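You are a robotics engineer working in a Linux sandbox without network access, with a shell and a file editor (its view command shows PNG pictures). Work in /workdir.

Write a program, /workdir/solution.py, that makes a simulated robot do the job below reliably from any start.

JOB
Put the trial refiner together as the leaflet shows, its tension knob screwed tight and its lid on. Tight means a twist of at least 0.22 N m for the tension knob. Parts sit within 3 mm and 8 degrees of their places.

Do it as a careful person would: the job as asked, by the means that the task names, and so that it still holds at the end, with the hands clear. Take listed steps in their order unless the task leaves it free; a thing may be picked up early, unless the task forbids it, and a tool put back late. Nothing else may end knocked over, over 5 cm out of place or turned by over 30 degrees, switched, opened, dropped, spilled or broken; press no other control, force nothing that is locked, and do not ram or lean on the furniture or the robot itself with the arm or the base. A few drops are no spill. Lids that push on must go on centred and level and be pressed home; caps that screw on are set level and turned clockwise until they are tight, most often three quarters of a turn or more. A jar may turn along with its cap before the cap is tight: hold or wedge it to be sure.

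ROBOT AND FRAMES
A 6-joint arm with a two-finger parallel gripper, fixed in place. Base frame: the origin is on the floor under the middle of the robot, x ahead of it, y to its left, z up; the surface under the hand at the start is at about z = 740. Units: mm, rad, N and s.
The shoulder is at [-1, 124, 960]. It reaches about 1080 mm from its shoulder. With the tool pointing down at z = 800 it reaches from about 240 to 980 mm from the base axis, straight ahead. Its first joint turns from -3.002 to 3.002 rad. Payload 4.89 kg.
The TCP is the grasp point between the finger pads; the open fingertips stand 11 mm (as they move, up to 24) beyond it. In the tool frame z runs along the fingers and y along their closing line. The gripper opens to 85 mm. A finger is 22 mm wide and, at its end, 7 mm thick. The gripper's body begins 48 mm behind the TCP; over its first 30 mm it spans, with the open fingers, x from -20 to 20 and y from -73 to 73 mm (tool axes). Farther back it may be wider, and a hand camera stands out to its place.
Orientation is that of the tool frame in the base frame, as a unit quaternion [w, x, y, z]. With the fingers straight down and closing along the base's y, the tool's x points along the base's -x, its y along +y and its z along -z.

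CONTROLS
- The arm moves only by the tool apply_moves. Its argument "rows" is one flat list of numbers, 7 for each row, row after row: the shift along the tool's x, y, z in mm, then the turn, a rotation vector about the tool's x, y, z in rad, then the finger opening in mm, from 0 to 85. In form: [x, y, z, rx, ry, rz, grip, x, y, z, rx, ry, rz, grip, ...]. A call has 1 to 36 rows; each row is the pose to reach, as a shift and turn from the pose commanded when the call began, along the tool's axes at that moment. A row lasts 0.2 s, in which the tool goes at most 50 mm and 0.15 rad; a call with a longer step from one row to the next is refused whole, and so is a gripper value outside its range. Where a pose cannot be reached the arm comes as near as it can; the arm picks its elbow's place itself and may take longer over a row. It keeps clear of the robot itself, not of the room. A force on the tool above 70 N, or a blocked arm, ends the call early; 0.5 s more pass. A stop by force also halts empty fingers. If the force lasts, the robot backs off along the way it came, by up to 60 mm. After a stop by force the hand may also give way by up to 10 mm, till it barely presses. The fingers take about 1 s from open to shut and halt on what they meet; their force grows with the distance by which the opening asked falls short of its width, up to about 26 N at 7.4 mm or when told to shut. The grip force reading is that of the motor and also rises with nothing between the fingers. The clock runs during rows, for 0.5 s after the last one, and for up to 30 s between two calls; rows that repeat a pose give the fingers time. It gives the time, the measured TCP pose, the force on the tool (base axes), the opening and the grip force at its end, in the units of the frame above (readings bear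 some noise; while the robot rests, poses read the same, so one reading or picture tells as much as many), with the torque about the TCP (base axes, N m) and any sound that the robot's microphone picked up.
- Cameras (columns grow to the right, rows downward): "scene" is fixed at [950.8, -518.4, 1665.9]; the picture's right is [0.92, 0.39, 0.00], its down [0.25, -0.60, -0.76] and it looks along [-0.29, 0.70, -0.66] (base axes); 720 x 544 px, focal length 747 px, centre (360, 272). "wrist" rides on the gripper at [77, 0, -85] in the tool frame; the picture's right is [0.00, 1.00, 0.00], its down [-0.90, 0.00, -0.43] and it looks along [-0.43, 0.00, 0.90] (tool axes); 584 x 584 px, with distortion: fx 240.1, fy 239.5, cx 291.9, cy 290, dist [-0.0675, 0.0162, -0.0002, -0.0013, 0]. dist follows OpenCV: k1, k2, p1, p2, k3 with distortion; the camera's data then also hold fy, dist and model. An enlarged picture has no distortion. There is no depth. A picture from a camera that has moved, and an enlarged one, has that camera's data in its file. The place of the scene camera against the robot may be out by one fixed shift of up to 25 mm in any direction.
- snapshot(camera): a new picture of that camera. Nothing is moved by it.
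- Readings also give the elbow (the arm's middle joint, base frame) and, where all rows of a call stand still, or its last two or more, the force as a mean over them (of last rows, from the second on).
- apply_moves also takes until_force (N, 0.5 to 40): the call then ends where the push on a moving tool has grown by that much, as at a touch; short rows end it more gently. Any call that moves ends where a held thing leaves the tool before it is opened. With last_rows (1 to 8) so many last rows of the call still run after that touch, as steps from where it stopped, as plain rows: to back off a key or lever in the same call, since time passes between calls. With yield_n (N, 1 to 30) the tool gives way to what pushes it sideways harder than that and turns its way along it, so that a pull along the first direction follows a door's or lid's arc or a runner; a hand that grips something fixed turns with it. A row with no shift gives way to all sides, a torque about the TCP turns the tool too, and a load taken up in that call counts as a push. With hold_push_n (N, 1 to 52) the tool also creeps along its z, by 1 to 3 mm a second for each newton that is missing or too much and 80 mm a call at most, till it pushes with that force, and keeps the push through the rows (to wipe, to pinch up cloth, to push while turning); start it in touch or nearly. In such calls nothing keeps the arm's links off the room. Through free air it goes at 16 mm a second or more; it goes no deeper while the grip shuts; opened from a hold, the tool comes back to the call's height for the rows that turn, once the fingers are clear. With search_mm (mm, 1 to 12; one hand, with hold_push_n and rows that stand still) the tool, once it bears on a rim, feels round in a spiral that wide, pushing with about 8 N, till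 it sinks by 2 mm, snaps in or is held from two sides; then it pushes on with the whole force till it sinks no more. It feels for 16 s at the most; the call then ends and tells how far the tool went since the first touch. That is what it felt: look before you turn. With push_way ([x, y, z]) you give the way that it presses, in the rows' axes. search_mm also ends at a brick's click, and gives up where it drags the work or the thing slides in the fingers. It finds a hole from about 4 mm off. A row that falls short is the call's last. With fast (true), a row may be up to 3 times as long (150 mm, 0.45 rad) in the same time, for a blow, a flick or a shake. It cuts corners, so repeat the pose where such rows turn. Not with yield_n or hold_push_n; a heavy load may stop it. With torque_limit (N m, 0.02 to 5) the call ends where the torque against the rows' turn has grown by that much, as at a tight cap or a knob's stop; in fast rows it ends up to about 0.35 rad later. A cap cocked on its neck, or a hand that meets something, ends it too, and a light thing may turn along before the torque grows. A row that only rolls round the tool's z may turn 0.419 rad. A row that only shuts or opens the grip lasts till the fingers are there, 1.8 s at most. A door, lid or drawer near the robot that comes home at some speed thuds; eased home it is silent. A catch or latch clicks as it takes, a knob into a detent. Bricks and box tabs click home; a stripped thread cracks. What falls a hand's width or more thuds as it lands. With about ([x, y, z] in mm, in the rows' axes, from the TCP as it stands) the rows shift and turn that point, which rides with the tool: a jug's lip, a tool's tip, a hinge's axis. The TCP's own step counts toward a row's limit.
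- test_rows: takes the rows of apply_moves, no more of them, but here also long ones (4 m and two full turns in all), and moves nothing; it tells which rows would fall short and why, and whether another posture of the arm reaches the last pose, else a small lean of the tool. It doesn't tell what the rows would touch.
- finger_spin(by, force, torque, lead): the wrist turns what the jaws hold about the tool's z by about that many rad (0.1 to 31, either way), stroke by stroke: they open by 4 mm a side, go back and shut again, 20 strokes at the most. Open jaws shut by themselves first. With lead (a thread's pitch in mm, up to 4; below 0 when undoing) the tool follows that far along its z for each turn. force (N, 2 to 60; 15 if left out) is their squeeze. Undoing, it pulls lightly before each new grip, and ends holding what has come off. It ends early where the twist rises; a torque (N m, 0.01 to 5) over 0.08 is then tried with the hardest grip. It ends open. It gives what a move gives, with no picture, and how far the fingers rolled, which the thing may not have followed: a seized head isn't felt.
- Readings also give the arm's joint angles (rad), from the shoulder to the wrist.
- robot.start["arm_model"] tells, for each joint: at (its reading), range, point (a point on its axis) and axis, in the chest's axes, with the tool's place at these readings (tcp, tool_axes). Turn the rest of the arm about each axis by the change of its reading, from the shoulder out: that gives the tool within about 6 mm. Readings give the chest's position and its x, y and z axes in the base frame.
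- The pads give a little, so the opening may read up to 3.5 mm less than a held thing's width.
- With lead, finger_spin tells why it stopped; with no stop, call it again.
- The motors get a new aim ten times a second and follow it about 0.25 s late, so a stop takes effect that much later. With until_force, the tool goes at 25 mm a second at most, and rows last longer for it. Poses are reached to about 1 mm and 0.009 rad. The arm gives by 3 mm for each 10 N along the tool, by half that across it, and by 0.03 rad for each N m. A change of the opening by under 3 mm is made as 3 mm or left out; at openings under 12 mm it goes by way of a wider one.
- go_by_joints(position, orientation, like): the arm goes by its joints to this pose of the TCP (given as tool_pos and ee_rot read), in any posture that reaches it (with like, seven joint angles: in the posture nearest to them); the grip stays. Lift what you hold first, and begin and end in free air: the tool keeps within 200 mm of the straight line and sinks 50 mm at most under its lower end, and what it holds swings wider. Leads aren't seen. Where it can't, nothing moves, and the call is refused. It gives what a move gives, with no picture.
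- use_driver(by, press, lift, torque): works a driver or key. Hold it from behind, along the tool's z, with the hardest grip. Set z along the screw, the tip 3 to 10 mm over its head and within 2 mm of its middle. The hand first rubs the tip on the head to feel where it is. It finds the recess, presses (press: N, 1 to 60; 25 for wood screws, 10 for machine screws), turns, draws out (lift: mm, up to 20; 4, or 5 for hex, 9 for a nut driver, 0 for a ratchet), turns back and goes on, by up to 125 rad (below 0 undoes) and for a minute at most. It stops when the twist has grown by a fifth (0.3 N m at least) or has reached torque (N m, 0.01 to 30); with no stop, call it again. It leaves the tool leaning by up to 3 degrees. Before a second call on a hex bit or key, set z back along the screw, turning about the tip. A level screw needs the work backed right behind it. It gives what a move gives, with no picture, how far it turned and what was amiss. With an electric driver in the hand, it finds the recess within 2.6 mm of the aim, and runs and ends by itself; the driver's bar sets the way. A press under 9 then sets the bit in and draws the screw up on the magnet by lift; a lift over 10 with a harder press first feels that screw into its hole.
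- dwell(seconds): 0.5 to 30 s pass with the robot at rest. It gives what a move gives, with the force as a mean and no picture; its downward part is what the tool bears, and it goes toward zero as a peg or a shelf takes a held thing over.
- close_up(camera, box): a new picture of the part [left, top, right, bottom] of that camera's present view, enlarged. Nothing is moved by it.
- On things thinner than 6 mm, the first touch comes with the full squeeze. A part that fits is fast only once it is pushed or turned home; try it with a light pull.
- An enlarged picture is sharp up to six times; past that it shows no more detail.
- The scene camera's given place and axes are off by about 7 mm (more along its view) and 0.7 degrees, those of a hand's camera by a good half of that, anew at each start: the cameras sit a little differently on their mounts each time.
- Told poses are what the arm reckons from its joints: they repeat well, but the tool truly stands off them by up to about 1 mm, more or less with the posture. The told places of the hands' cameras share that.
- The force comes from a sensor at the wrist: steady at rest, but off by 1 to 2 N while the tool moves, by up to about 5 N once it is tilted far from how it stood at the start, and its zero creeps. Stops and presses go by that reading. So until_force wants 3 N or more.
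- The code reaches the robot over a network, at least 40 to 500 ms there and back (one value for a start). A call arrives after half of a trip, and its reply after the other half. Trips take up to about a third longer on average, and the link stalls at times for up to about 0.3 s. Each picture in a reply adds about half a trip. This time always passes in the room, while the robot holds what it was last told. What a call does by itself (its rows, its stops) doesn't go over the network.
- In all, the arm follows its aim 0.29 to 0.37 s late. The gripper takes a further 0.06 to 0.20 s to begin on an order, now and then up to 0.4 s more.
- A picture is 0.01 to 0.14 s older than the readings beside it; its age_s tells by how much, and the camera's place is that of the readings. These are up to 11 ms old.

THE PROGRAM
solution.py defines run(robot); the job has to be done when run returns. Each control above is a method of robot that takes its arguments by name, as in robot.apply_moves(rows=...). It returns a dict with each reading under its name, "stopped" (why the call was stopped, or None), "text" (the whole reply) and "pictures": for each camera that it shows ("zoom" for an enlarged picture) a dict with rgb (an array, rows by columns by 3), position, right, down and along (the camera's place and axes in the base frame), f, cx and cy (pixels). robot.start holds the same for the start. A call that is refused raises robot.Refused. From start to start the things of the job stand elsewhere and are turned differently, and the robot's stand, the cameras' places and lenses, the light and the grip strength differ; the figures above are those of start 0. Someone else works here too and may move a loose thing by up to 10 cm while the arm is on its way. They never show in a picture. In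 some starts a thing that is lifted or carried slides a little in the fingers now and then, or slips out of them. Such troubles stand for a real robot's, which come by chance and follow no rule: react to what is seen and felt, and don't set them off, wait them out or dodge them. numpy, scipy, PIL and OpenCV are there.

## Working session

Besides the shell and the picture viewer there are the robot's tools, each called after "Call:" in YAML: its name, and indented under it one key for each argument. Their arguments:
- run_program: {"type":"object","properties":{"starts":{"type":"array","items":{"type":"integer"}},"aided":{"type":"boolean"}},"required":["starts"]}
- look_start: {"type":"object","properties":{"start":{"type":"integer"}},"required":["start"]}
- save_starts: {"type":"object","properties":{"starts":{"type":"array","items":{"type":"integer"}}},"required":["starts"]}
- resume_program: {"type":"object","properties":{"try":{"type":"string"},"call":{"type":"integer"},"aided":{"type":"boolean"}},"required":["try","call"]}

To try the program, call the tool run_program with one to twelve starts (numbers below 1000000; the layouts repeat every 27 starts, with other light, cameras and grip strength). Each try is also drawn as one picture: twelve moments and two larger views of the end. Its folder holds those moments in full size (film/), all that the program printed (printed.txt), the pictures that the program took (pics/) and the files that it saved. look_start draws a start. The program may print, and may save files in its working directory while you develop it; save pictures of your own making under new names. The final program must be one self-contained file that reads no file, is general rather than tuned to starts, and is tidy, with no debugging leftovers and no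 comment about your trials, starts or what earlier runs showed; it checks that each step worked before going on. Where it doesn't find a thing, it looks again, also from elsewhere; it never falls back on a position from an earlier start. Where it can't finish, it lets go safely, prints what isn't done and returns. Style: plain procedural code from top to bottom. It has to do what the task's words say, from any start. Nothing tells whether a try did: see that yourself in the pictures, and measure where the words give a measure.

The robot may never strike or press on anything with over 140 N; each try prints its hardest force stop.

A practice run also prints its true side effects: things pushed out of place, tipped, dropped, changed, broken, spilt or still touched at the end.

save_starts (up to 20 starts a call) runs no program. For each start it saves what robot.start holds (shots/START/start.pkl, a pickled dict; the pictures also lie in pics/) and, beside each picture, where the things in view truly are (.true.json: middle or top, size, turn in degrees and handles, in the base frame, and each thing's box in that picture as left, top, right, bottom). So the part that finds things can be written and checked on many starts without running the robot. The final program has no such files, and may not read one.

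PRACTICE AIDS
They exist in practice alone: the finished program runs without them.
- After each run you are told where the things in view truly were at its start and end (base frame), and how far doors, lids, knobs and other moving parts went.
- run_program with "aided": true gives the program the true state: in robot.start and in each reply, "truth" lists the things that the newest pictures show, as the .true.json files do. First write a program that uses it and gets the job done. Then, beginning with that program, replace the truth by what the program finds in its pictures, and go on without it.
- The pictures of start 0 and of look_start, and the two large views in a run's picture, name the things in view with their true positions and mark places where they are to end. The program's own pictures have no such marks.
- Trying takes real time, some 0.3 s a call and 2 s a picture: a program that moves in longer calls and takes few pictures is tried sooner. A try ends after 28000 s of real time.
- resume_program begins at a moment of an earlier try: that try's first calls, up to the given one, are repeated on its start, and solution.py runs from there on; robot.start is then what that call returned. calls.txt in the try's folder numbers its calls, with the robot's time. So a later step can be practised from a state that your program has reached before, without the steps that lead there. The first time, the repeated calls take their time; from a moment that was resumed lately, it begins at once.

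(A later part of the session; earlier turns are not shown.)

```bash
cd /workdir; cat > dev/chk044.py <<'EOF'
import numpy as np
# true end states as told by run_program: base, drum, seal, carrier, roller, wiper, roller, wiper, block, spring, collar, lid, knob (x,y,z,turn)
D = {
250:"869 8 829 95|868 8 848 170|869 7 835 29|869 8 847 95|865 52 850 93|811 2 848 -85|873 -37 850 -87|927 12 848 -85|869 8 862 -88|868 9 882 7|869 8 899 -83|869 8 894 73|869 8 918 102",
251:"483 -384 829 -45|483 -385 848 -161|483 -384 835 96|483 -384 847 -45|514 -416 850 133|442 -424 848 -46|452 -352 850 133|524 -343 848 -46|483 -385 863 -46|483 -385 882 -163|483 -385 899 142|484 -384 894 104|483 -384 918 52",
252:"516 526 829 -39|516 525 848 -142|516 526 835 143|517 526 847 141|551 497 850 -39|553 571 848 142|482 554 850 140|480 481 848 140|517 526 863 -39|515 526 882 41|516 525 899 -19|516 526 894 49|516 526 918 -57",
253:"407 464 829 -44|406 464 848 14|407 465 835 -24|407 464 847 -44|374 496 850 134|366 424 848 -44|439 433 850 134|449 507 848 -44|407 465 863 -44|407 464 882 -78|407 464 899 25|406 464 894 110|407 464 918 -122",
254:"328 -481 829 45|328 -481 848 -177|328 -481 835 94|328 -482 847 44|296 -514 850 -137|287 -439 848 44|361 -450 850 43|370 -525 848 -136|328 -482 862 -139|328 -480 882 -48|328 -481 899 -12|328 -481 894 -167|328 -481 918 49",
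255:"589 490 829 -54|588 489 848 -65|589 490 835 -69|589 490 847 -54|562 527 850 -56|638 524 848 -54|615 454 850 124|542 456 848 -55|589 490 863 -54|590 489 882 63|589 489 899 -169|587 489 894 -43|589 490 918 45",
256:"606 524 829 -48|606 523 848 -68|607 524 835 -103|606 524 847 -48|575 558 850 131|562 486 848 -49|635 491 850 -49|649 563 848 -49|606 524 863 132|606 523 882 -96|606 524 899 164|607 523 894 -73|606 524 918 -8",
257:"449 484 829 38|448 484 848 -60|449 484 835 105|449 484 847 38|485 511 850 -144|414 529 848 38|414 456 850 36|486 436 848 38|449 484 863 38|448 483 882 149|448 484 899 173|449 483 894 -62|449 484 918 138",
258:"643 468 829 133|643 468 848 -174|644 469 835 16|643 469 847 -47|612 502 850 131|686 508 848 -47|675 436 850 -49|600 429 848 133|643 469 862 131|643 468 882 -74|643 469 899 75|643 468 894 -62|643 468 918 -101",
259:"415 -508 829 -128|416 -508 848 -142|416 -508 835 -134|416 -507 847 52|388 -542 850 -129|370 -472 848 -127|443 -472 850 -130|462 -544 848 -127|415 -508 863 -129|415 -508 882 -92|415 -508 899 122|416 -508 894 -156|415 -508 918 36",
260:"518 -601 829 -139|518 -601 848 -139|519 -601 835 -111|518 -601 847 41|553 -571 850 -141|557 -645 848 -140|483 -630 850 40|480 -557 848 -140|519 -601 863 -140|519 -601 882 -47|519 -601 899 -102|518 -601 894 -148|518 -601 918 -102",
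261:"675 91 829 -93|675 90 848 -100|675 90 835 86|674 91 847 87|676 136 850 -94|617 94 848 -92|671 47 850 87|734 87 848 -94|674 90 863 -94|674 90 883 -24|674 91 900 110|674 90 894 -121|675 91 919 36",
}
names="drum seal carrier roller wiper roller wiper block spring collar lid knob".split()
Z=dict(drum=848,seal=835,carrier=847,roller=850,wiper=848,block=863,spring=882,collar=899,lid=894,knob=918)
def check(D):
  for s,t in D.items():
    a=np.array([[float(v) for v in p.split()] for p in t.split('|')]); b=a[0]; th=np.radians(b[3])
    R=np.array([[np.cos(th),np.sin(th)],[-np.sin(th),np.cos(th)]]); out=[]; ang=[]
    for n,p in zip(names,a[1:]):
        q=R@(p[:2]-b[:2]); g=np.array([45*np.sign(q[0])*(n=='roller'),59.3*np.sign(q[1])*(n=='wiper')])
        out.append((np.linalg.norm(np.r_[q-g,p[2]-Z[n]]),n))
        if n in('carrier','roller','wiper','block'): ang.append((abs((p[3]-b[3]+90)%180-90),n))
    print(s,'worst %.1f mm (%s)'%max(out),' worst %.0f deg (%s)'%max(ang),' '.join('%s %.1f'%(n[:3],d) for d,n in out))
if __name__=='__main__': check(D)
EOF
python3 dev/chk044.py
python3 - <<'EOF'
from PIL import Image, ImageDraw
import glob
ims=[]
for s in range(250,262):
    fs=sorted(glob.glob(f'/workdir/runs/044_start{s}/pics/*.png'))
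    im=Image.open(fs[-1]).convert('RGB').resize((380,380)); ImageDraw.Draw(im).text((5,5),str(s),fill=(255,255,0)); ims.append(im)
W=Image.new('RGB',(4*380,3*380))
for k,im in enumerate(ims): W.paste(im,(k%4*380,k//4*380))
W.save('/workdir/dev/ends044.png')
EOF
```

```text
250 worst 1.6 mm (wiper)  worst 3 deg (block) dru 1.0 sea 1.0 car 0.0 rol 0.8 wip 1.4 rol 0.2 wip 1.6 blo 1.0 spr 1.4 col 0.0 lid 0.0 kno 0.0
251 worst 2.1 mm (wiper)  worst 2 deg (roller) dru 1.0 sea 0.0 car 0.0 rol 0.8 wip 2.1 rol 0.8 wip 1.3 blo 1.0 spr 1.0 col 1.0 lid 1.0 kno 0.0
252 worst 1.7 mm (wiper)  worst 1 deg (wiper) dru 1.0 sea 0.0 car 1.0 rol 0.7 wip 1.1 rol 1.0 wip 1.7 blo 1.0 spr 1.0 col 1.0 lid 0.0 kno 0.0
253 worst 2.7 mm (wiper)  worst 2 deg (roller) dru 1.0 sea 1.0 car 0.0 rol 1.0 wip 2.7 rol 0.5 wip 0.9 blo 1.0 spr 0.0 col 0.0 lid 1.0 kno 0.0
254 worst 2.1 mm (wiper)  worst 4 deg (block) dru 0.0 sea 0.0 car 1.0 rol 1.2 wip 0.9 rol 1.4 wip 2.1 blo 1.4 spr 1.0 col 0.0 lid 0.0 kno 0.0
255 worst 2.2 mm (lid)  worst 2 deg (roller) dru 1.4 sea 0.0 car 0.0 rol 0.8 wip 1.3 rol 0.6 wip 1.3 blo 0.0 spr 1.4 col 1.0 lid 2.2 kno 0.0
256 worst 1.7 mm (wiper)  worst 1 deg (wiper) dru 1.0 sea 1.0 car 0.0 rol 1.0 wip 1.7 rol 1.2 wip 1.3 blo 0.0 spr 1.0 col 0.0 lid 1.4 kno 0.0
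257 worst 2.3 mm (wiper)  worst 2 deg (roller) dru 1.0 sea 0.0 car 0.0 rol 0.9 wip 2.3 rol 0.5 wip 1.4 blo 0.0 spr 1.4 col 1.0 lid 1.0 kno 0.0
258 worst 1.6 mm (roller)  worst 2 deg (roller) dru 0.0 sea 1.4 car 1.0 rol 1.1 wip 0.6 rol 1.6 wip 1.5 blo 1.4 spr 0.0 col 1.0 lid 0.0 kno 0.0
259 worst 1.8 mm (wiper)  worst 2 deg (roller) dru 1.0 sea 1.0 car 1.4 rol 1.6 wip 1.8 rol 0.6 wip 0.6 blo 0.0 spr 0.0 col 0.0 lid 1.0 kno 0.0
260 worst 1.2 mm (wiper)  worst 2 deg (roller) dru 0.0 sea 1.0 car 0.0 rol 1.1 wip 0.8 rol 1.2 wip 1.2 blo 1.0 spr 1.0 col 1.0 lid 0.0 kno 0.0
261 worst 1.9 mm (roller)  worst 1 deg (wiper) dru 1.0 sea 1.0 car 1.0 rol 1.4 wip 1.2 rol 1.9 wip 0.9 blo 1.4 spr 1.7 col 1.4 lid 1.4 kno 1.0
```

View /workdir/dev/ends044.png

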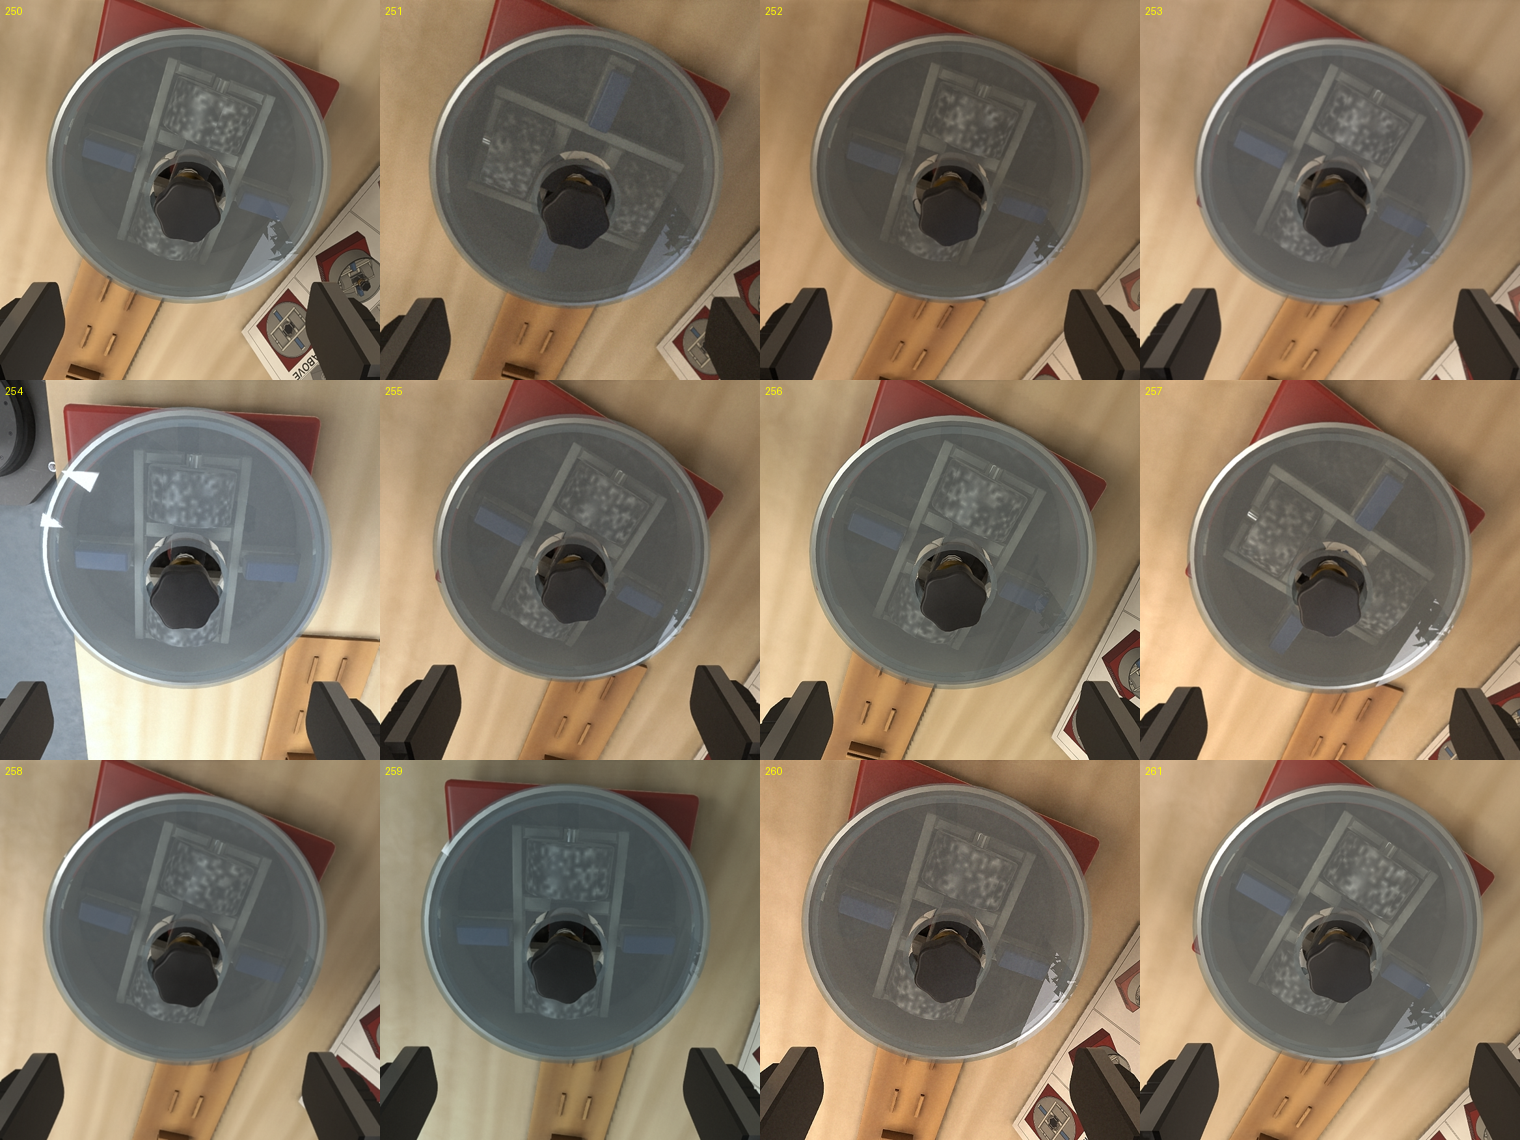

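Call:
run_program:
  starts: [262,263,264,265,266,267,268,269]
  aided: false

```text
start 262: the program ran to its end; ended at 1202 s after 435 calls; force stops 0; side effects: none; picture: runs/045_start262/film.png
truly, at the start (base frame, mm): trial refiner base middle [488.0, 539.0, 829.0], turned -53.0 degrees; refiner drum middle [206.0, 621.0, 778.0], turned -48.0 degrees; spindle seal middle [263.0, 895.0, 743.0], turned 54.0 degrees; stone carrier middle [573.0, 334.0, 749.0], turned -47.0 degrees; granite roller middle [665.0, 597.0, 770.0], turned -30.0 degrees; drum wiper middle [843.0, 289.0, 749.0], turned 161.0 degrees; granite roller middle [634.0, 151.0, 770.0], turned -177.0 degrees; drum wiper middle [872.0, 405.0, 746.0], turned -9.0 degrees; pressure block middle [711.0, 292.0, 747.0], turned 173.0 degrees; tension spring middle [336.0, 490.0, 753.0], turned 9.0 degrees; spring collar middle [763.0, 245.0, 744.0], turned -33.0 degrees; drum lid middle [390.0, 822.0, 754.0], turned -52.0 degrees; tension knob middle [171.0, 887.0, 755.0], turned 48.0 degrees
truly, at the end (base frame, mm): trial refiner base middle [488.0, 539.0, 829.0], turned -53.0 degrees; refiner drum middle [488.0, 540.0, 848.0], turned -72.0 degrees; spindle seal middle [488.0, 539.0, 835.0], turned 13.0 degrees; stone carrier middle [488.0, 539.0, 847.0], turned 127.0 degrees; granite roller middle [515.0, 504.0, 850.0], turned -54.0 degrees; drum wiper middle [535.0, 574.0, 848.0], turned -52.0 degrees; granite roller middle [461.0, 575.0, 850.0], turned -54.0 degrees; drum wiper middle [443.0, 504.0, 848.0], turned -52.0 degrees; pressure block middle [488.0, 540.0, 863.0], turned -53.0 degrees; tension spring middle [488.0, 540.0, 882.0], turned 1.0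 degrees; spring collar middle [488.0, 540.0, 899.0], turned -12.0 degrees; drum lid middle [488.0, 540.0, 894.0], turned -75.0 degrees; tension knob middle [488.0, 539.0, 918.0], turned -12.0 degrees; draining board middle [742.0, 403.0, 752.0], turned -45.0 degrees; leaflet middle [706.0, 831.0, 873.0], turned -46.0 degrees
The block: it is not where it was measured.
The refiner is put together; its knob bore a twist of 0.45 N m.

start 263: the program ran to its end; ended at 1173 s after 407 calls; force stops 0; side effects: none; picture: runs/045_start263/film.png
truly, at the start (base frame, mm): trial refiner base middle [531.0, -456.0, 829.0], turned 134.0 degrees; refiner drum middle [666.0, -281.0, 778.0], turned -129.0 degrees; spindle seal middle [943.0, -374.0, 743.0], turned -157.0 degrees; stone carrier middle [308.0, -596.0, 749.0], turned -57.0 degrees; granite roller middle [208.0, -810.0, 770.0], turned 122.0 degrees; drum wiper middle [142.0, -692.0, 746.0], turned 159.0 degrees; granite roller middle [488.0, -884.0, 770.0], turned -166.0 degrees; drum wiper middle [323.0, -779.0, 753.0], turned 55.0 degrees; pressure block middle [238.0, -713.0, 747.0], turned 135.0 degrees; tension spring middle [903.0, -187.0, 753.0], turned 22.0 degrees; spring collar middle [277.0, -877.0, 744.0], turned 96.0 degrees; drum lid middle [825.0, -491.0, 754.0], turned -136.0 degrees; draining board middle [432.0, -719.0, 752.0], turned -132.0 degrees
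truly, at the end (base frame, mm): trial refiner base middle [531.0, -456.0, 829.0], turned 134.0 degrees; refiner drum middle [531.0, -456.0, 848.0], turned -144.0 degrees; spindle seal middle [532.0, -457.0, 835.0], turned -176.0 degrees; stone carrier middle [532.0, -456.0, 847.0], turned -46.0 degrees; granite roller middle [563.0, -488.0, 850.0], turned 133.0 degrees; drum wiper middle [490.0, -498.0, 848.0], turned 133.0 degrees; granite roller middle [501.0, -425.0, 850.0], turned 133.0 degrees; drum wiper middle [573.0, -415.0, 848.0], turned -45.0 degrees; pressure block middle [531.0, -457.0, 863.0], turned 134.0 degrees; tension spring middle [531.0, -455.0, 883.0], turned -23.0 degrees; spring collar middle [531.0, -456.0, 899.0], turned 127.0 degrees; drum lid middle [531.0, -457.0, 894.0], turned -151.0 degrees; tension knob middle [531.0, -456.0, 918.0], turned -119.0 degrees; draining board middle [432.0, -719.0, 752.0], turned -132.0 degrees
The seal: it has slipped out of the fingers.
The refiner is put together; its knob bore a twist of 0.42 N m.

start 264: the program ran to its end; ended at 1328 s after 469 calls; force stops 0; side effects: none; picture: runs/045_start264/film.png
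truly, at the start (base frame, mm): trial refiner base middle [517.0, 552.0, 829.0], turned -45.0 degrees; refiner drum middle [253.0, 624.0, 778.0], turned -36.0 degrees; spindle seal middle [200.0, 819.0, 743.0], turned -148.0 degrees; stone carrier middle [559.0, 308.0, 749.0], turned -34.0 degrees; granite roller middle [671.0, 403.0, 778.0], turned -109.0 degrees; drum wiper middle [726.0, 544.0, 746.0], turned 105.0 degrees; granite roller middle [377.0, 423.0, 770.0], turned 118.0 degrees; drum wiper middle [696.0, 254.0, 746.0], turned -176.0 degrees; pressure block middle [854.0, 150.0, 747.0], turned 68.0 degrees; tension spring middle [52.0, 722.0, 753.0], turned -13.0 degrees; spring collar middle [800.0, 198.0, 744.0], turned -53.0 degrees; drum lid middle [416.0, 821.0, 754.0], turned -57.0 degrees; tension knob middle [135.0, 710.0, 755.0], turned 45.0 degrees
truly, at the end (base frame, mm): trial refiner base middle [516.0, 552.0, 829.0], turned -45.0 degrees; refiner drum middle [516.0, 551.0, 848.0], turned -67.0 degrees; spindle seal middle [517.0, 552.0, 835.0], turned -176.0 degrees; stone carrier middle [517.0, 552.0, 847.0], turned -45.0 degrees; granite roller middle [549.0, 519.0, 850.0], turned 133.0 degrees; drum wiper middle [474.0, 510.0, 848.0], turned 134.0 degrees; granite roller middle [484.0, 584.0, 850.0], turned -47.0 degrees; drum wiper middle [558.0, 592.0, 848.0], turned 135.0 degrees; pressure block middle [517.0, 551.0, 863.0], turned -45.0 degrees; tension spring middle [517.0, 551.0, 882.0], turned -44.0 degrees; spring collar middle [517.0, 551.0, 899.0], turned -10.0 degrees; drum lid middle [517.0, 552.0, 894.0], turned -69.0 degrees; tension knob middle [516.0, 552.0, 918.0], turned -5.0 degrees; leaflet middle [838.0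, 683.0, 873.0], turned -48.0 degrees; draining board middle [734.0, 381.0, 752.0], turned -49.0 degrees
The block: it has slipped out of the fingers.
The refiner is put together; its knob bore a twist of 0.44 N m.

start 265: the program ran to its end; ended at 1051 s after 374 calls; force stops 0; side effects: none; picture: runs/045_start265/film.png
truly, at the start (base frame, mm): trial refiner base middle [591.0, 441.0, 829.0], turned -51.0 degrees; refiner drum middle [347.0, 556.0, 778.0], turned -137.0 degrees; spindle seal middle [245.0, 755.0, 743.0], turned 135.0 degrees; stone carrier middle [800.0, 3.0, 749.0], turned -136.0 degrees; granite roller middle [707.0, 276.0, 770.0], turned 93.0 degrees; drum wiper middle [735.0, 529.0, 746.0], turned 128.0 degrees; granite roller middle [1002.0, 363.0, 770.0], turned 62.0 degrees; drum wiper middle [632.0, 124.0, 746.0], turned -148.0 degrees; pressure block middle [728.0, 114.0, 747.0], turned 24.0 degrees; spring collar middle [607.0, 215.0, 744.0], turned -54.0 degrees; drum lid middle [520.0, 682.0, 754.0], turned -45.0 degrees; tension knob middle [377.0, 759.0, 755.0], turned -143.0 degrees
truly, at the end (base frame, mm): trial refiner base middle [591.0, 441.0, 829.0], turned -51.0 degrees; refiner drum middle [590.0, 441.0, 848.0], turned -158.0 degrees; spindle seal middle [591.0, 442.0, 835.0], turned 90.0 degrees; stone carrier middle [590.0, 442.0, 847.0], turned 122.0 degrees; granite roller middle [616.0, 403.0, 850.0], turned -57.0 degrees; drum wiper middle [639.0, 473.0, 848.0], turned -58.0 degrees; granite roller middle [565.0, 480.0, 850.0], turned -58.0 degrees; drum wiper middle [541.0, 410.0, 848.0], turned -56.0 degrees; pressure block middle [590.0, 441.0, 863.0], turned -58.0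 degrees; tension spring middle [590.0, 441.0, 882.0], turned -158.0 degrees; spring collar middle [590.0, 441.0, 899.0], turned -51.0 degrees; drum lid middle [590.0, 442.0, 894.0], turned -66.0 degrees; tension knob middle [591.0, 441.0, 918.0], turned 162.0 degrees; leaflet middle [885.0, 624.0, 873.0], turned -45.0 degrees; draining board middle [848.0, 297.0, 752.0], turned -45.0 degrees
The refiner is put together; its knob bore a twist of 0.48 N m.

start 266: the program ran to its end; ended at 1446 s after 562 calls; force stops 0; side effects: none; picture: runs/045_start266/film.png
truly, at the start (base frame, mm): trial refiner base middle [426.0, -515.0, 829.0], turned -54.0 degrees; refiner drum middle [594.0, -315.0, 778.0], turned -43.0 degrees; spindle seal middle [691.0, -145.0, 743.0], turned -44.0 degrees; stone carrier middle [215.0, -627.0, 749.0], turned -131.0 degrees; granite roller middle [519.0, -664.0, 770.0], turned -171.0 degrees; drum wiper middle [66.0, -674.0, 746.0], turned -23.0 degrees; granite roller middle [227.0, -829.0, 778.0], turned 141.0 degrees; drum wiper middle [341.0, -706.0, 750.0], turned -46.0 degrees; pressure block middle [97.0, -823.0, 747.0], turned -163.0 degrees; tension spring middle [867.0, -351.0, 753.0], turned 11.0 degrees; spring collar middle [131.0, -707.0, 744.0], turned -58.0 degrees; drum lid middle [751.0, -556.0, 754.0], turned -123.0 degrees; tension knob middle [788.0, -225.0, 755.0], turned 175.0 degrees
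truly, at the end (base frame, mm): trial refiner base middle [426.0, -515.0, 829.0], turned -54.0 degrees; refiner drum middle [427.0, -515.0, 848.0], turned -67.0 degrees; spindle seal middle [426.0, -515.0, 835.0], turned -89.0 degrees; stone carrier middle [426.0, -516.0, 847.0], turned -55.0 degrees; granite roller middle [400.0, -479.0, 850.0], turned 124.0 degrees; drum wiper middle [475.0, -481.0, 848.0], turned 126.0 degrees; granite roller middle [451.0, -552.0, 850.0], turned 124.0 degrees; drum wiper middle [379.0, -549.0, 848.0], turned 125.0 degrees; pressure block middle [426.0, -516.0, 862.0], turned -57.0 degrees; tension spring middle [426.0, -515.0, 882.0], turned -29.0 degrees; spring collar middle [426.0, -515.0, 899.0], turned -49.0 degrees; drum lid middle [427.0, -515.0, 894.0], turned -147.0 degrees; tension knob middle [426.0, -515.0, 918.0], turned 10.0 degrees; draining board middle [321.0, -807.0, 752.0], turned -136.0 degrees; leaflet middle [576.0, -878.0, 873.0], turned -132.0 degrees
The seal: it is not where it was measured.
The wiper: it does not go down into its place.
The wiper: it does not go down into its place.
The refiner is put together; its knob bore a twist of 0.42 N m.

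start 267: the program ran to its end; ended at 1258 s after 475 calls; force stops 0; side effects: none; picture: runs/045_start267/film.png
truly, at the start (base frame, mm): trial refiner base middle [376.0, 441.0, 829.0], turned 135.0 degrees; refiner drum middle [202.0, 614.0, 778.0], turned -47.0 degrees; spindle seal middle [34.0, 743.0, 743.0], turned -123.0 degrees; stone carrier middle [545.0, 310.0, 749.0], turned -125.0 degrees; granite roller middle [454.0, 636.0, 770.0], turned 87.0 degrees; drum wiper middle [641.0, 206.0, 746.0], turned -90.0 degrees; granite roller middle [867.0, 328.0, 770.0], turned 123.0 degrees; drum wiper middle [681.0, 121.0, 746.0], turned -97.0 degrees; pressure block middle [695.0, 529.0, 747.0], turned -51.0 degrees; tension spring middle [123.0, 863.0, 753.0], turned 140.0 degrees; spring collar middle [630.0, 73.0, 744.0], turned 22.0 degrees; drum lid middle [321.0, 834.0, 754.0], turned 138.0 degrees; tension knob middle [-10.0, 779.0, 755.0], turned 18.0 degrees
truly, at the end (base frame, mm): trial refiner base middle [376.0, 441.0, 829.0], turned 135.0 degrees; refiner drum middle [377.0, 440.0, 848.0], turned -78.0 degrees; spindle seal middle [377.0, 441.0, 835.0], turned -168.0 degrees; stone carrier middle [376.0, 441.0, 847.0], turned 128.0 degrees; granite roller middle [405.0, 406.0, 850.0], turned -51.0 degrees; drum wiper middle [331.0, 405.0, 848.0], turned -53.0 degrees; granite roller middle [349.0, 477.0, 850.0], turned -52.0 degrees; drum wiper middle [424.0, 478.0, 848.0], turned -52.0 degrees; pressure block middle [376.0, 442.0, 862.0], turned -54.0 degrees; tension spring middle [376.0, 440.0, 882.0], turned 102.0 degrees; spring collar middle [376.0, 441.0, 899.0], turned 55.0 degrees; drum lid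 middle [377.0, 441.0, 894.0], turned 125.0 degrees; tension knob middle [376.0, 441.0, 918.0], turned -109.0 degrees; draining board middle [672.0, 403.0, 752.0], turned -45.0 degrees
The carrier may stand a little askew.
The refiner is put together; its knob bore a twist of 0.46 N m.

start 268: the program ran to its end; ended at 1206 s after 460 calls; force stops 0; side effects: none; picture: runs/045_start268/film.png
truly, at the start (base frame, mm): trial refiner base middle [509.0, 549.0, 829.0], turned -53.0 degrees; refiner drum middle [293.0, 668.0, 778.0], turned -45.0 degrees; spindle seal middle [148.0, 783.0, 743.0], turned -162.0 degrees; stone carrier middle [613.0, 288.0, 749.0], turned -138.0 degrees; granite roller middle [653.0, 442.0, 770.0], turned -10.0 degrees; drum wiper middle [675.0, 639.0, 746.0], turned -112.0 degrees; granite roller middle [801.0, 224.0, 778.0], turned 83.0 degrees; drum wiper middle [735.0, 144.0, 746.0], turned -170.0 degrees; pressure block middle [884.0, 474.0, 747.0], turned -4.0 degrees; tension spring middle [314.0, 517.0, 753.0], turned -32.0 degrees; drum lid middle [392.0, 916.0, 754.0], turned 44.0 degrees; tension knob middle [469.0, 772.0, 755.0], turned 37.0 degrees
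truly, at the end (base frame, mm): trial refiner base middle [509.0, 549.0, 829.0], turned -53.0 degrees; refiner drum middle [509.0, 550.0, 848.0], turned -53.0 degrees; spindle seal middle [509.0, 549.0, 835.0], turned 90.0 degrees; stone carrier middle [509.0, 549.0, 847.0], turned -54.0 degrees; granite roller middle [536.0, 512.0, 850.0], turned 125.0 degrees; drum wiper middle [462.0, 514.0, 848.0], turned -53.0 degrees; granite roller middle [484.0, 584.0, 850.0], turned 126.0 degrees; drum wiper middle [558.0, 584.0, 848.0], turned -53.0 degrees; pressure block middle [509.0, 549.0, 863.0], turned 126.0 degrees; tension spring middle [509.0, 549.0, 883.0], turned -32.0 degrees; spring collar middle [508.0, 549.0, 900.0], turned 28.0 degrees; drum lid middle [509.0, 550.0, 894.0], turned 23.0 degrees; tension knob middle [509.0, 549.0, 919.0], turned 74.0 degrees; leaflet middle [805.0, 753.0, 873.0], turned -46.0 degrees; draining board middle [778.0, 439.0, 752.0], turned -45.0 degrees
The drum: it is not where it was measured.
The seal: it has slipped out of the fingers.
The lid: it has slipped out of the fingers.
The refiner is put together; its knob bore a twist of 0.51 N m.

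start 269: the program ran to its end; ended at 1232 s after 456 calls; force stops 0; side effects: none; picture: runs/045_start269/film.png
truly, at the start (base frame, mm): trial refiner base middle [484.0, 343.0, 829.0], turned -48.0 degrees; refiner drum middle [238.0, 417.0, 778.0], turned -50.0 degrees; spindle seal middle [259.0, 644.0, 743.0], turned -17.0 degrees; stone carrier middle [564.0, 89.0, 749.0], turned -31.0 degrees; granite roller middle [658.0, 390.0, 770.0], turned 148.0 degrees; drum wiper middle [704.0, -62.0, 750.0], turned 154.0 degrees; granite roller middle [894.0, 295.0, 770.0], turned 128.0 degrees; drum wiper middle [747.0, 34.0, 746.0], turned 119.0 degrees; pressure block middle [848.0, -8.0, 747.0], turned -55.0 degrees; tension spring middle [307.0, 676.0, 753.0], turned -138.0 degrees; spring collar middle [694.0, -51.0, 744.0], turned -94.0 degrees; drum lid middle [397.0, 573.0, 754.0], turned -43.0 degrees; tension knob middle [53.0, 560.0, 755.0], turned 122.0 degrees; draining board middle [742.0, 191.0, 752.0], turned -45.0 degrees
truly, at the end (base frame, mm): trial refiner base middle [484.0, 343.0, 829.0], turned -48.0 degrees; refiner drum middle [483.0, 343.0, 848.0], turned -70.0 degrees; spindle seal middle [484.0, 344.0, 835.0], turned -42.0 degrees; stone carrier middle [484.0, 343.0, 847.0], turned -49.0 degrees; granite roller middle [514.0, 308.0, 850.0], turned 131.0 degrees; drum wiper middle [529.0, 384.0, 848.0], turned -49.0 degrees; granite roller middle [454.0, 377.0, 850.0], turned -50.0 degrees; drum wiper middle [441.0, 305.0, 848.0], turned -48.0 degrees; pressure block middle [484.0, 343.0, 863.0], turned -49.0 degrees; tension spring middle [483.0, 344.0, 882.0], turned -175.0 degrees; spring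 collar middle [483.0, 344.0, 899.0], turned -50.0 degrees; drum lid middle [484.0, 344.0, 894.0], turned -61.0 degrees; tension knob middle [484.0, 343.0, 918.0], turned 55.0 degrees; leaflet middle [723.0, 621.0, 873.0], turned -48.0 degrees; draining board middle [742.0, 191.0, 752.0], turned -45.0 degrees
The carrier: it is not where it was measured.
The roller: it has slipped out of the fingers.
The block: it has slipped out of the fingers.
The refiner is put together; its knob bore a twist of 0.44 N m.
```

Call:
run_program:
  starts: [270,271,272,273,274,275,276]
  aided: false

```text
start 270: the program ran to its end; ended at 1251 s after 479 calls; force stops 0; side effects: none; picture: runs/046_start270/film.png
truly, at the start (base frame, mm): trial refiner base middle [613.0, 510.0, 829.0], turned 135.0 degrees; refiner drum middle [324.0, 656.0, 778.0], turned 136.0 degrees; spindle seal middle [148.0, 793.0, 743.0], turned 49.0 degrees; stone carrier middle [663.0, 260.0, 749.0], turned -44.0 degrees; granite roller middle [491.0, 375.0, 770.0], turned 168.0 degrees; drum wiper middle [769.0, 93.0, 746.0], turned 138.0 degrees; granite roller middle [838.0, 145.0, 770.0], turned 139.0 degrees; drum wiper middle [977.0, 409.0, 746.0], turned 9.0 degrees; pressure block middle [789.0, 555.0, 747.0], turned 10.0 degrees; tension spring middle [169.0, 696.0, 753.0], turned -102.0 degrees; spring collar middle [735.0, 164.0, 744.0], turned 160.0 degrees; drum lid middle [531.0, 752.0, 754.0], turned -48.0 degrees; tension knob middle [448.0, 907.0, 755.0], turned -121.0 degrees
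truly, at the end (base frame, mm): trial refiner base middle [613.0, 510.0, 829.0], turned 135.0 degrees; refiner drum middle [612.0, 510.0, 848.0], turned 121.0 degrees; spindle seal middle [613.0, 509.0, 835.0], turned 11.0 degrees; stone carrier middle [613.0, 510.0, 847.0], turned -44.0 degrees; granite roller middle [645.0, 479.0, 850.0], turned 134.0 degrees; drum wiper middle [654.0, 552.0, 848.0], turned -45.0 degrees; granite roller middle [581.0, 542.0, 850.0], turned 136.0 degrees; drum wiper middle [572.0, 469.0, 848.0], turned -43.0 degrees; pressure block middle [614.0, 509.0, 863.0], turned 136.0 degrees; tension spring middle [613.0, 509.0, 882.0], turned -146.0 degrees; spring collar middle [613.0, 509.0, 899.0], turned -171.0 degrees; drum lid middle [613.0, 509.0, 894.0], turned -75.0 degrees; tension knob middle [613.0, 510.0, 918.0], turned 115.0 degrees; draining board middle [849.0, 368.0, 752.0], turned -45.0 degrees; leaflet middle [925.0, 692.0, 873.0], turned -49.0 degrees
The knob: it is not where it was measured.
The refiner is put together; its knob bore a twist of 0.43 N m.

start 271: the program ran to its end; ended at 1322 s after 472 calls; force stops 0; side effects: none; picture: runs/046_start271/film.png
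truly, at the start (base frame, mm): trial refiner base middle [418.0, -414.0, 829.0], turned -44.0 degrees; refiner drum middle [517.0, -173.0, 778.0], turned -130.0 degrees; spindle seal middle [607.0, 38.0, 743.0], turned -89.0 degrees; stone carrier middle [174.0, -456.0, 749.0], turned -135.0 degrees; granite roller middle [393.0, -685.0, 770.0], turned 111.0 degrees; drum wiper middle [86.0, -633.0, 746.0], turned -44.0 degrees; granite roller middle [269.0, -825.0, 770.0], turned 171.0 degrees; drum wiper middle [56.0, -558.0, 746.0], turned 109.0 degrees; pressure block middle [60.0, -708.0, 747.0], turned 6.0 degrees; tension spring middle [752.0, -234.0, 753.0], turned -94.0 degrees; spring collar middle [94.0, -792.0, 744.0], turned 24.0 degrees; drum lid middle [647.0, -343.0, 754.0], turned -135.0 degrees; tension knob middle [789.0, -400.0, 755.0], turned 98.0 degrees
truly, at the end (base frame, mm): trial refiner base middle [418.0, -414.0, 829.0], turned -44.0 degrees; refiner drum middle [419.0, -413.0, 848.0], turned -158.0 degrees; spindle seal middle [419.0, -414.0, 835.0], turned -128.0 degrees; stone carrier middle [419.0, -414.0, 847.0], turned -45.0 degrees; granite roller middle [449.0, -445.0, 850.0], turned 134.0 degrees; drum wiper middle [462.0, -371.0, 848.0], turned -45.0 degrees; granite roller middle [387.0, -382.0, 850.0], turned 133.0 degrees; drum wiper middle [377.0, -455.0, 848.0], turned 134.0 degrees; pressure block middle [417.0, -414.0, 863.0], turned 134.0 degrees; tension spring middle [418.0, -414.0, 883.0], turned -126.0 degrees; spring collar middle [418.0, -414.0, 900.0], turned 71.0 degrees; drum lid middle [419.0, -414.0, 894.0], turned -150.0 degrees; tension knob middle [418.0, -414.0, 919.0], turned 81.0 degrees; leaflet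 middle [626.0, -671.0, 873.0], turned -137.0 degrees; draining board middle [262.0, -672.0, 752.0], turned -135.0 degrees
The wiper: it does not go down into its place.
The refiner is put together; its knob bore a twist of 0.45 N m.

start 272: the program ran to its end; ended at 1119 s after 424 calls; force stops 0; side effects: none; picture: runs/046_start272/film.png
truly, at the start (base frame, mm): trial refiner base middle [552.0, -422.0, 829.0], turned -127.0 degrees; refiner drum middle [646.0, -179.0, 778.0], turned -134.0 degrees; stone carrier middle [313.0, -518.0, 749.0], turned -129.0 degrees; granite roller middle [562.0, -654.0, 770.0], turned -69.0 degrees; drum wiper middle [158.0, -629.0, 746.0], turned -61.0 degrees; granite roller middle [460.0, -767.0, 770.0], turned -63.0 degrees; drum wiper middle [514.0, -845.0, 746.0], turned -94.0 degrees; pressure block middle [242.0, -841.0, 747.0], turned 17.0 degrees; spring collar middle [67.0, -629.0, 744.0], turned -64.0 degrees; drum lid middle [816.0, -346.0, 754.0], turned -135.0 degrees; tension knob middle [882.0, -222.0, 755.0], turned -104.0 degrees
truly, at the end (base frame, mm): trial refiner base middle [552.0, -422.0, 829.0], turned -127.0 degrees; refiner drum middle [552.0, -422.0, 848.0], turned -156.0 degrees; spindle seal middle [552.0, -423.0, 835.0], turned 43.0 degrees; stone carrier middle [552.0, -422.0, 847.0], turned -127.0 degrees; granite roller middle [579.0, -386.0, 850.0], turned -128.0 degrees; drum wiper middle [505.0, -387.0, 848.0], turned -126.0 degrees; granite roller middle [526.0, -458.0, 850.0], turned 52.0 degrees; drum wiper middle [601.0, -459.0, 848.0], turned -126.0 degrees; pressure block middle [552.0, -423.0, 863.0], turned 53.0 degrees; tension spring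 middle [552.0, -422.0, 882.0], turned 44.0 degrees; spring collar middle [551.0, -422.0, 899.0], turned -10.0 degrees; drum lid middle [552.0, -423.0, 894.0], turned -157.0 degrees; tension knob middle [552.0, -422.0, 918.0], turned -145.0 degrees; draining board middle [403.0, -672.0, 752.0], turned -135.0 degrees; leaflet middle [767.0, -712.0, 873.0], turned -135.0 degrees
The roller: it is not where it was measured.
The refiner is put together; its knob bore a twist of 0.47 N m.

start 273: the program ran to its end; ended at 1142 s after 425 calls; force stops 0; side effects: none; picture: runs/046_start273/film.png
truly, at the start (base frame, mm): trial refiner base middle [672.0, -372.0, 829.0], turned -135.0 degrees; refiner drum middle [558.0, -172.0, 778.0], turned -144.0 degrees; spindle seal middle [732.0, -110.0, 743.0], turned -92.0 degrees; stone carrier middle [289.0, -402.0, 749.0], turned -149.0 degrees; granite roller middle [514.0, -539.0, 778.0], turned 51.0 degrees; drum wiper middle [152.0, -673.0, 746.0], turned 139.0 degrees; granite roller middle [477.0, -747.0, 770.0], turned 180.0 degrees; drum wiper middle [479.0, -424.0, 746.0], turned -110.0 degrees; pressure block middle [191.0, -548.0, 747.0], turned -84.0 degrees; tension spring middle [656.0, -45.0, 753.0], turned 92.0 degrees; spring collar middle [241.0, -642.0, 744.0], turned -58.0 degrees; drum lid middle [923.0, -276.0, 754.0], turned 59.0 degrees; tension knob middle [811.0, 51.0, 755.0], turned -65.0 degrees; draining board middle [403.0, -601.0, 752.0], turned -135.0 degrees
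truly, at the end (base frame, mm): trial refiner base middle [672.0, -372.0, 829.0], turned -135.0 degrees; refiner drum middle [672.0, -373.0, 848.0], turned -142.0 degrees; spindle seal middle [671.0, -372.0, 835.0], turned -103.0 degrees; stone carrier middle [672.0, -372.0, 847.0], turned 45.0 degrees; granite roller middle [704.0, -340.0, 850.0], turned -137.0 degrees; drum wiper middle [629.0, -330.0, 848.0], turned 45.0 degrees; granite roller middle [640.0, -403.0, 850.0], turned 43.0 degrees; drum wiper middle [713.0, -414.0, 848.0], turned 45.0 degrees; pressure block middle [672.0, -372.0, 862.0], turned 43.0 degrees; tension spring middle [671.0, -372.0, 882.0], turned 66.0 degrees; spring collar middle [671.0, -372.0, 899.0], turned -30.0 degrees; drum lid middle [672.0, -373.0, 894.0], turned 45.0 degrees; tension knob middle [672.0, -372.0, 918.0], turned 174.0 degrees; leaflet middle [774.0, -619.0, 873.0], turned -139.0 degrees
The seal: it has slipped out of the fingers.
The refiner is put together; its knob bore a twist of 0.44 N m.

start 274: the program ran to its end; ended at 1260 s after 490 calls; force stops 0; side effects: none; picture: runs/046_start274/film.png
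truly, at the start (base frame, mm): trial refiner base middle [759.0, -75.0, 829.0], turned -97.0 degrees; refiner drum middle [675.0, 186.0, 778.0], turned -86.0 degrees; spindle seal middle [657.0, 381.0, 743.0], turned -27.0 degrees; stone carrier middle [679.0, -293.0, 749.0], turned -92.0 degrees; granite roller middle [937.0, -20.0, 770.0], turned 15.0 degrees; drum wiper middle [807.0, -312.0, 754.0], turned 99.0 degrees; granite roller middle [761.0, -448.0, 770.0], turned -23.0 degrees; drum wiper middle [960.0, -295.0, 746.0], turned -13.0 degrees; pressure block middle [648.0, -510.0, 747.0], turned 6.0 degrees; tension spring middle [579.0, 378.0, 753.0], turned 65.0 degrees; spring collar middle [573.0, -434.0, 744.0], turned 173.0 degrees; drum lid middle [895.0, 184.0, 754.0], turned -87.0 degrees; tension knob middle [821.0, 391.0, 755.0], turned -1.0 degrees
truly, at the end (base frame, mm): trial refiner base middle [759.0, -75.0, 829.0], turned -97.0 degrees; refiner drum middle [759.0, -75.0, 848.0], turned -107.0 degrees; spindle seal middle [759.0, -75.0, 835.0], turned -61.0 degrees; stone carrier middle [759.0, -75.0, 847.0], turned -97.0 degrees; granite roller middle [754.0, -119.0, 850.0], turned 81.0 degrees; drum wiper middle [701.0, -68.0, 848.0], turned -98.0 degrees; granite roller middle [765.0, -30.0, 850.0], turned -99.0 degrees; drum wiper middle [819.0, -83.0, 848.0], turned -98.0 degrees; pressure block middle [759.0, -76.0, 863.0], turned -97.0 degrees; tension spring middle [759.0, -75.0, 882.0], turned 11.0 degrees; spring collar middle [759.0, -74.0, 899.0], turned -171.0 degrees; drum lid middle [759.0, -75.0, 894.0], turned -105.0 degrees; tension knob middle [759.0, -75.0, 918.0], turned -60.0 degrees; draining board middle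 [860.0, -340.0, 752.0], turned -90.0 degrees; leaflet middle [1120.0, -139.0, 873.0], turned -89.0 degrees
The roller: it is not where it was measured.
The block: it has slipped out of the fingers.
The block: it has slipped out of the fingers.
The refiner is put together; its knob bore a twist of 0.42 N m.

start 275: the program ran to its end; ended at 618 s after 224 calls; force stops 0; side effects: trial carrier on the floor; picture: runs/046_start275/film.png
truly, at the start (base frame, mm): trial refiner base middle [463.0, 533.0, 829.0], turned -48.0 degrees; refiner drum middle [241.0, 642.0, 778.0], turned -39.0 degrees; spindle seal middle [92.0, 846.0, 743.0], turned -70.0 degrees; stone carrier middle [543.0, 325.0, 749.0], turned -49.0 degrees; granite roller middle [660.0, 485.0, 778.0], turned -45.0 degrees; drum wiper middle [697.0, 245.0, 746.0], turned -167.0 degrees; granite roller middle [653.0, 608.0, 770.0], turned 155.0 degrees; drum wiper middle [676.0, 370.0, 749.0], turned 45.0 degrees; pressure block middle [787.0, 190.0, 747.0], turned -101.0 degrees; tension spring middle [57.0, 750.0, 753.0], turned 59.0 degrees; spring collar middle [602.0, 203.0, 744.0], turned -152.0 degrees; drum lid middle [412.0, 798.0, 754.0], turned -49.0 degrees; tension knob middle [201.0, 906.0, 755.0], turned 122.0 degrees
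truly, at the end (base frame, mm): trial refiner base middle [463.0, 533.0, 829.0], turned -48.0 degrees; refiner drum middle [462.0, 534.0, 848.0], turned -71.0 degrees; spindle seal middle [462.0, 534.0, 838.0], turned -133.0 degrees; granite roller middle [660.0, 485.0, 778.0], turned -45.0 degrees; drum wiper middle [697.0, 245.0, 746.0], turned -167.0 degrees; granite roller middle [653.0, 608.0, 770.0], turned 155.0 degrees; drum wiper middle [676.0, 370.0, 749.0], turned 45.0 degrees; pressure block middle [787.0, 190.0, 747.0], turned -101.0 degrees; tension spring middle [57.0, 750.0, 753.0], turned 59.0 degrees; spring collar middle [602.0, 203.0, 744.0], turned -152.0 degrees; drum lid middle [412.0, 798.0, 754.0], turned -49.0 degrees; tension knob middle [201.0, 906.0, 755.0], turned 122.0 degrees; leaflet middle [755.0, 792.0, 873.0], turned -38.0 degrees
The seal: it has slipped out of the fingers.
The carrier: it has slipped out of the fingers.
Not done: carrier, roller, roller, wiper, wiper, block, spring, collar, knob, lid; the carrier could not be found or fitted.

start 276: the program ran to its end; ended at 1273 s after 479 calls; force stops 0; side effects: none; picture: runs/046_start276/film.png
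truly, at the start (base frame, mm): trial refiner base middle [509.0, 460.0, 829.0], turned -44.0 degrees; refiner drum middle [239.0, 599.0, 778.0], turned -45.0 degrees; spindle seal middle [191.0, 815.0, 743.0], turned -73.0 degrees; stone carrier middle [619.0, 271.0, 749.0], turned -48.0 degrees; granite roller middle [767.0, 178.0, 770.0], turned -160.0 degrees; drum wiper middle [699.0, 596.0, 746.0], turned -119.0 degrees; granite roller middle [792.0, 64.0, 770.0], turned 78.0 degrees; drum wiper middle [885.0, 148.0, 746.0], turned 104.0 degrees; pressure block middle [971.0, 252.0, 747.0], turned -38.0 degrees; tension spring middle [225.0, 759.0, 753.0], turned -55.0 degrees; spring collar middle [704.0, 135.0, 744.0], turned -156.0 degrees; drum lid middle [440.0, 733.0, 754.0], turned -123.0 degrees; tension knob middle [306.0, 814.0, 755.0], turned 174.0 degrees
truly, at the end (base frame, mm): trial refiner base middle [509.0, 460.0, 829.0], turned -44.0 degrees; refiner drum middle [509.0, 460.0, 848.0], turned -74.0 degrees; spindle seal middle [509.0, 460.0, 835.0], turned -119.0 degrees; stone carrier middle [509.0, 460.0, 847.0], turned -44.0 degrees; granite roller middle [541.0, 430.0, 850.0], turned -45.0 degrees; drum wiper middle [551.0, 503.0, 848.0], turned -44.0 degrees; granite roller middle [478.0, 491.0, 850.0], turned -45.0 degrees; drum wiper middle [468.0, 419.0, 848.0], turned -44.0 degrees; pressure block middle [508.0, 460.0, 863.0], turned -44.0 degrees; tension spring middle [509.0, 460.0, 882.0], turned -88.0 degrees; spring collar middle [509.0, 460.0, 899.0], turned -126.0 degrees; drum lid middle [510.0, 461.0, 894.0], turned -152.0 degrees; tension knob middle [509.0, 460.0, 918.0], turned 122.0 degrees; draining board middle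 [778.0, 368.0, 752.0], turned -45.0 degrees
The roller: it has slipped out of the fingers.
The wiper: it has slipped out of the fingers.
The wiper: it has slipped out of the fingers.
The refiner is put together; its knob bore a twist of 0.42 N m.
```

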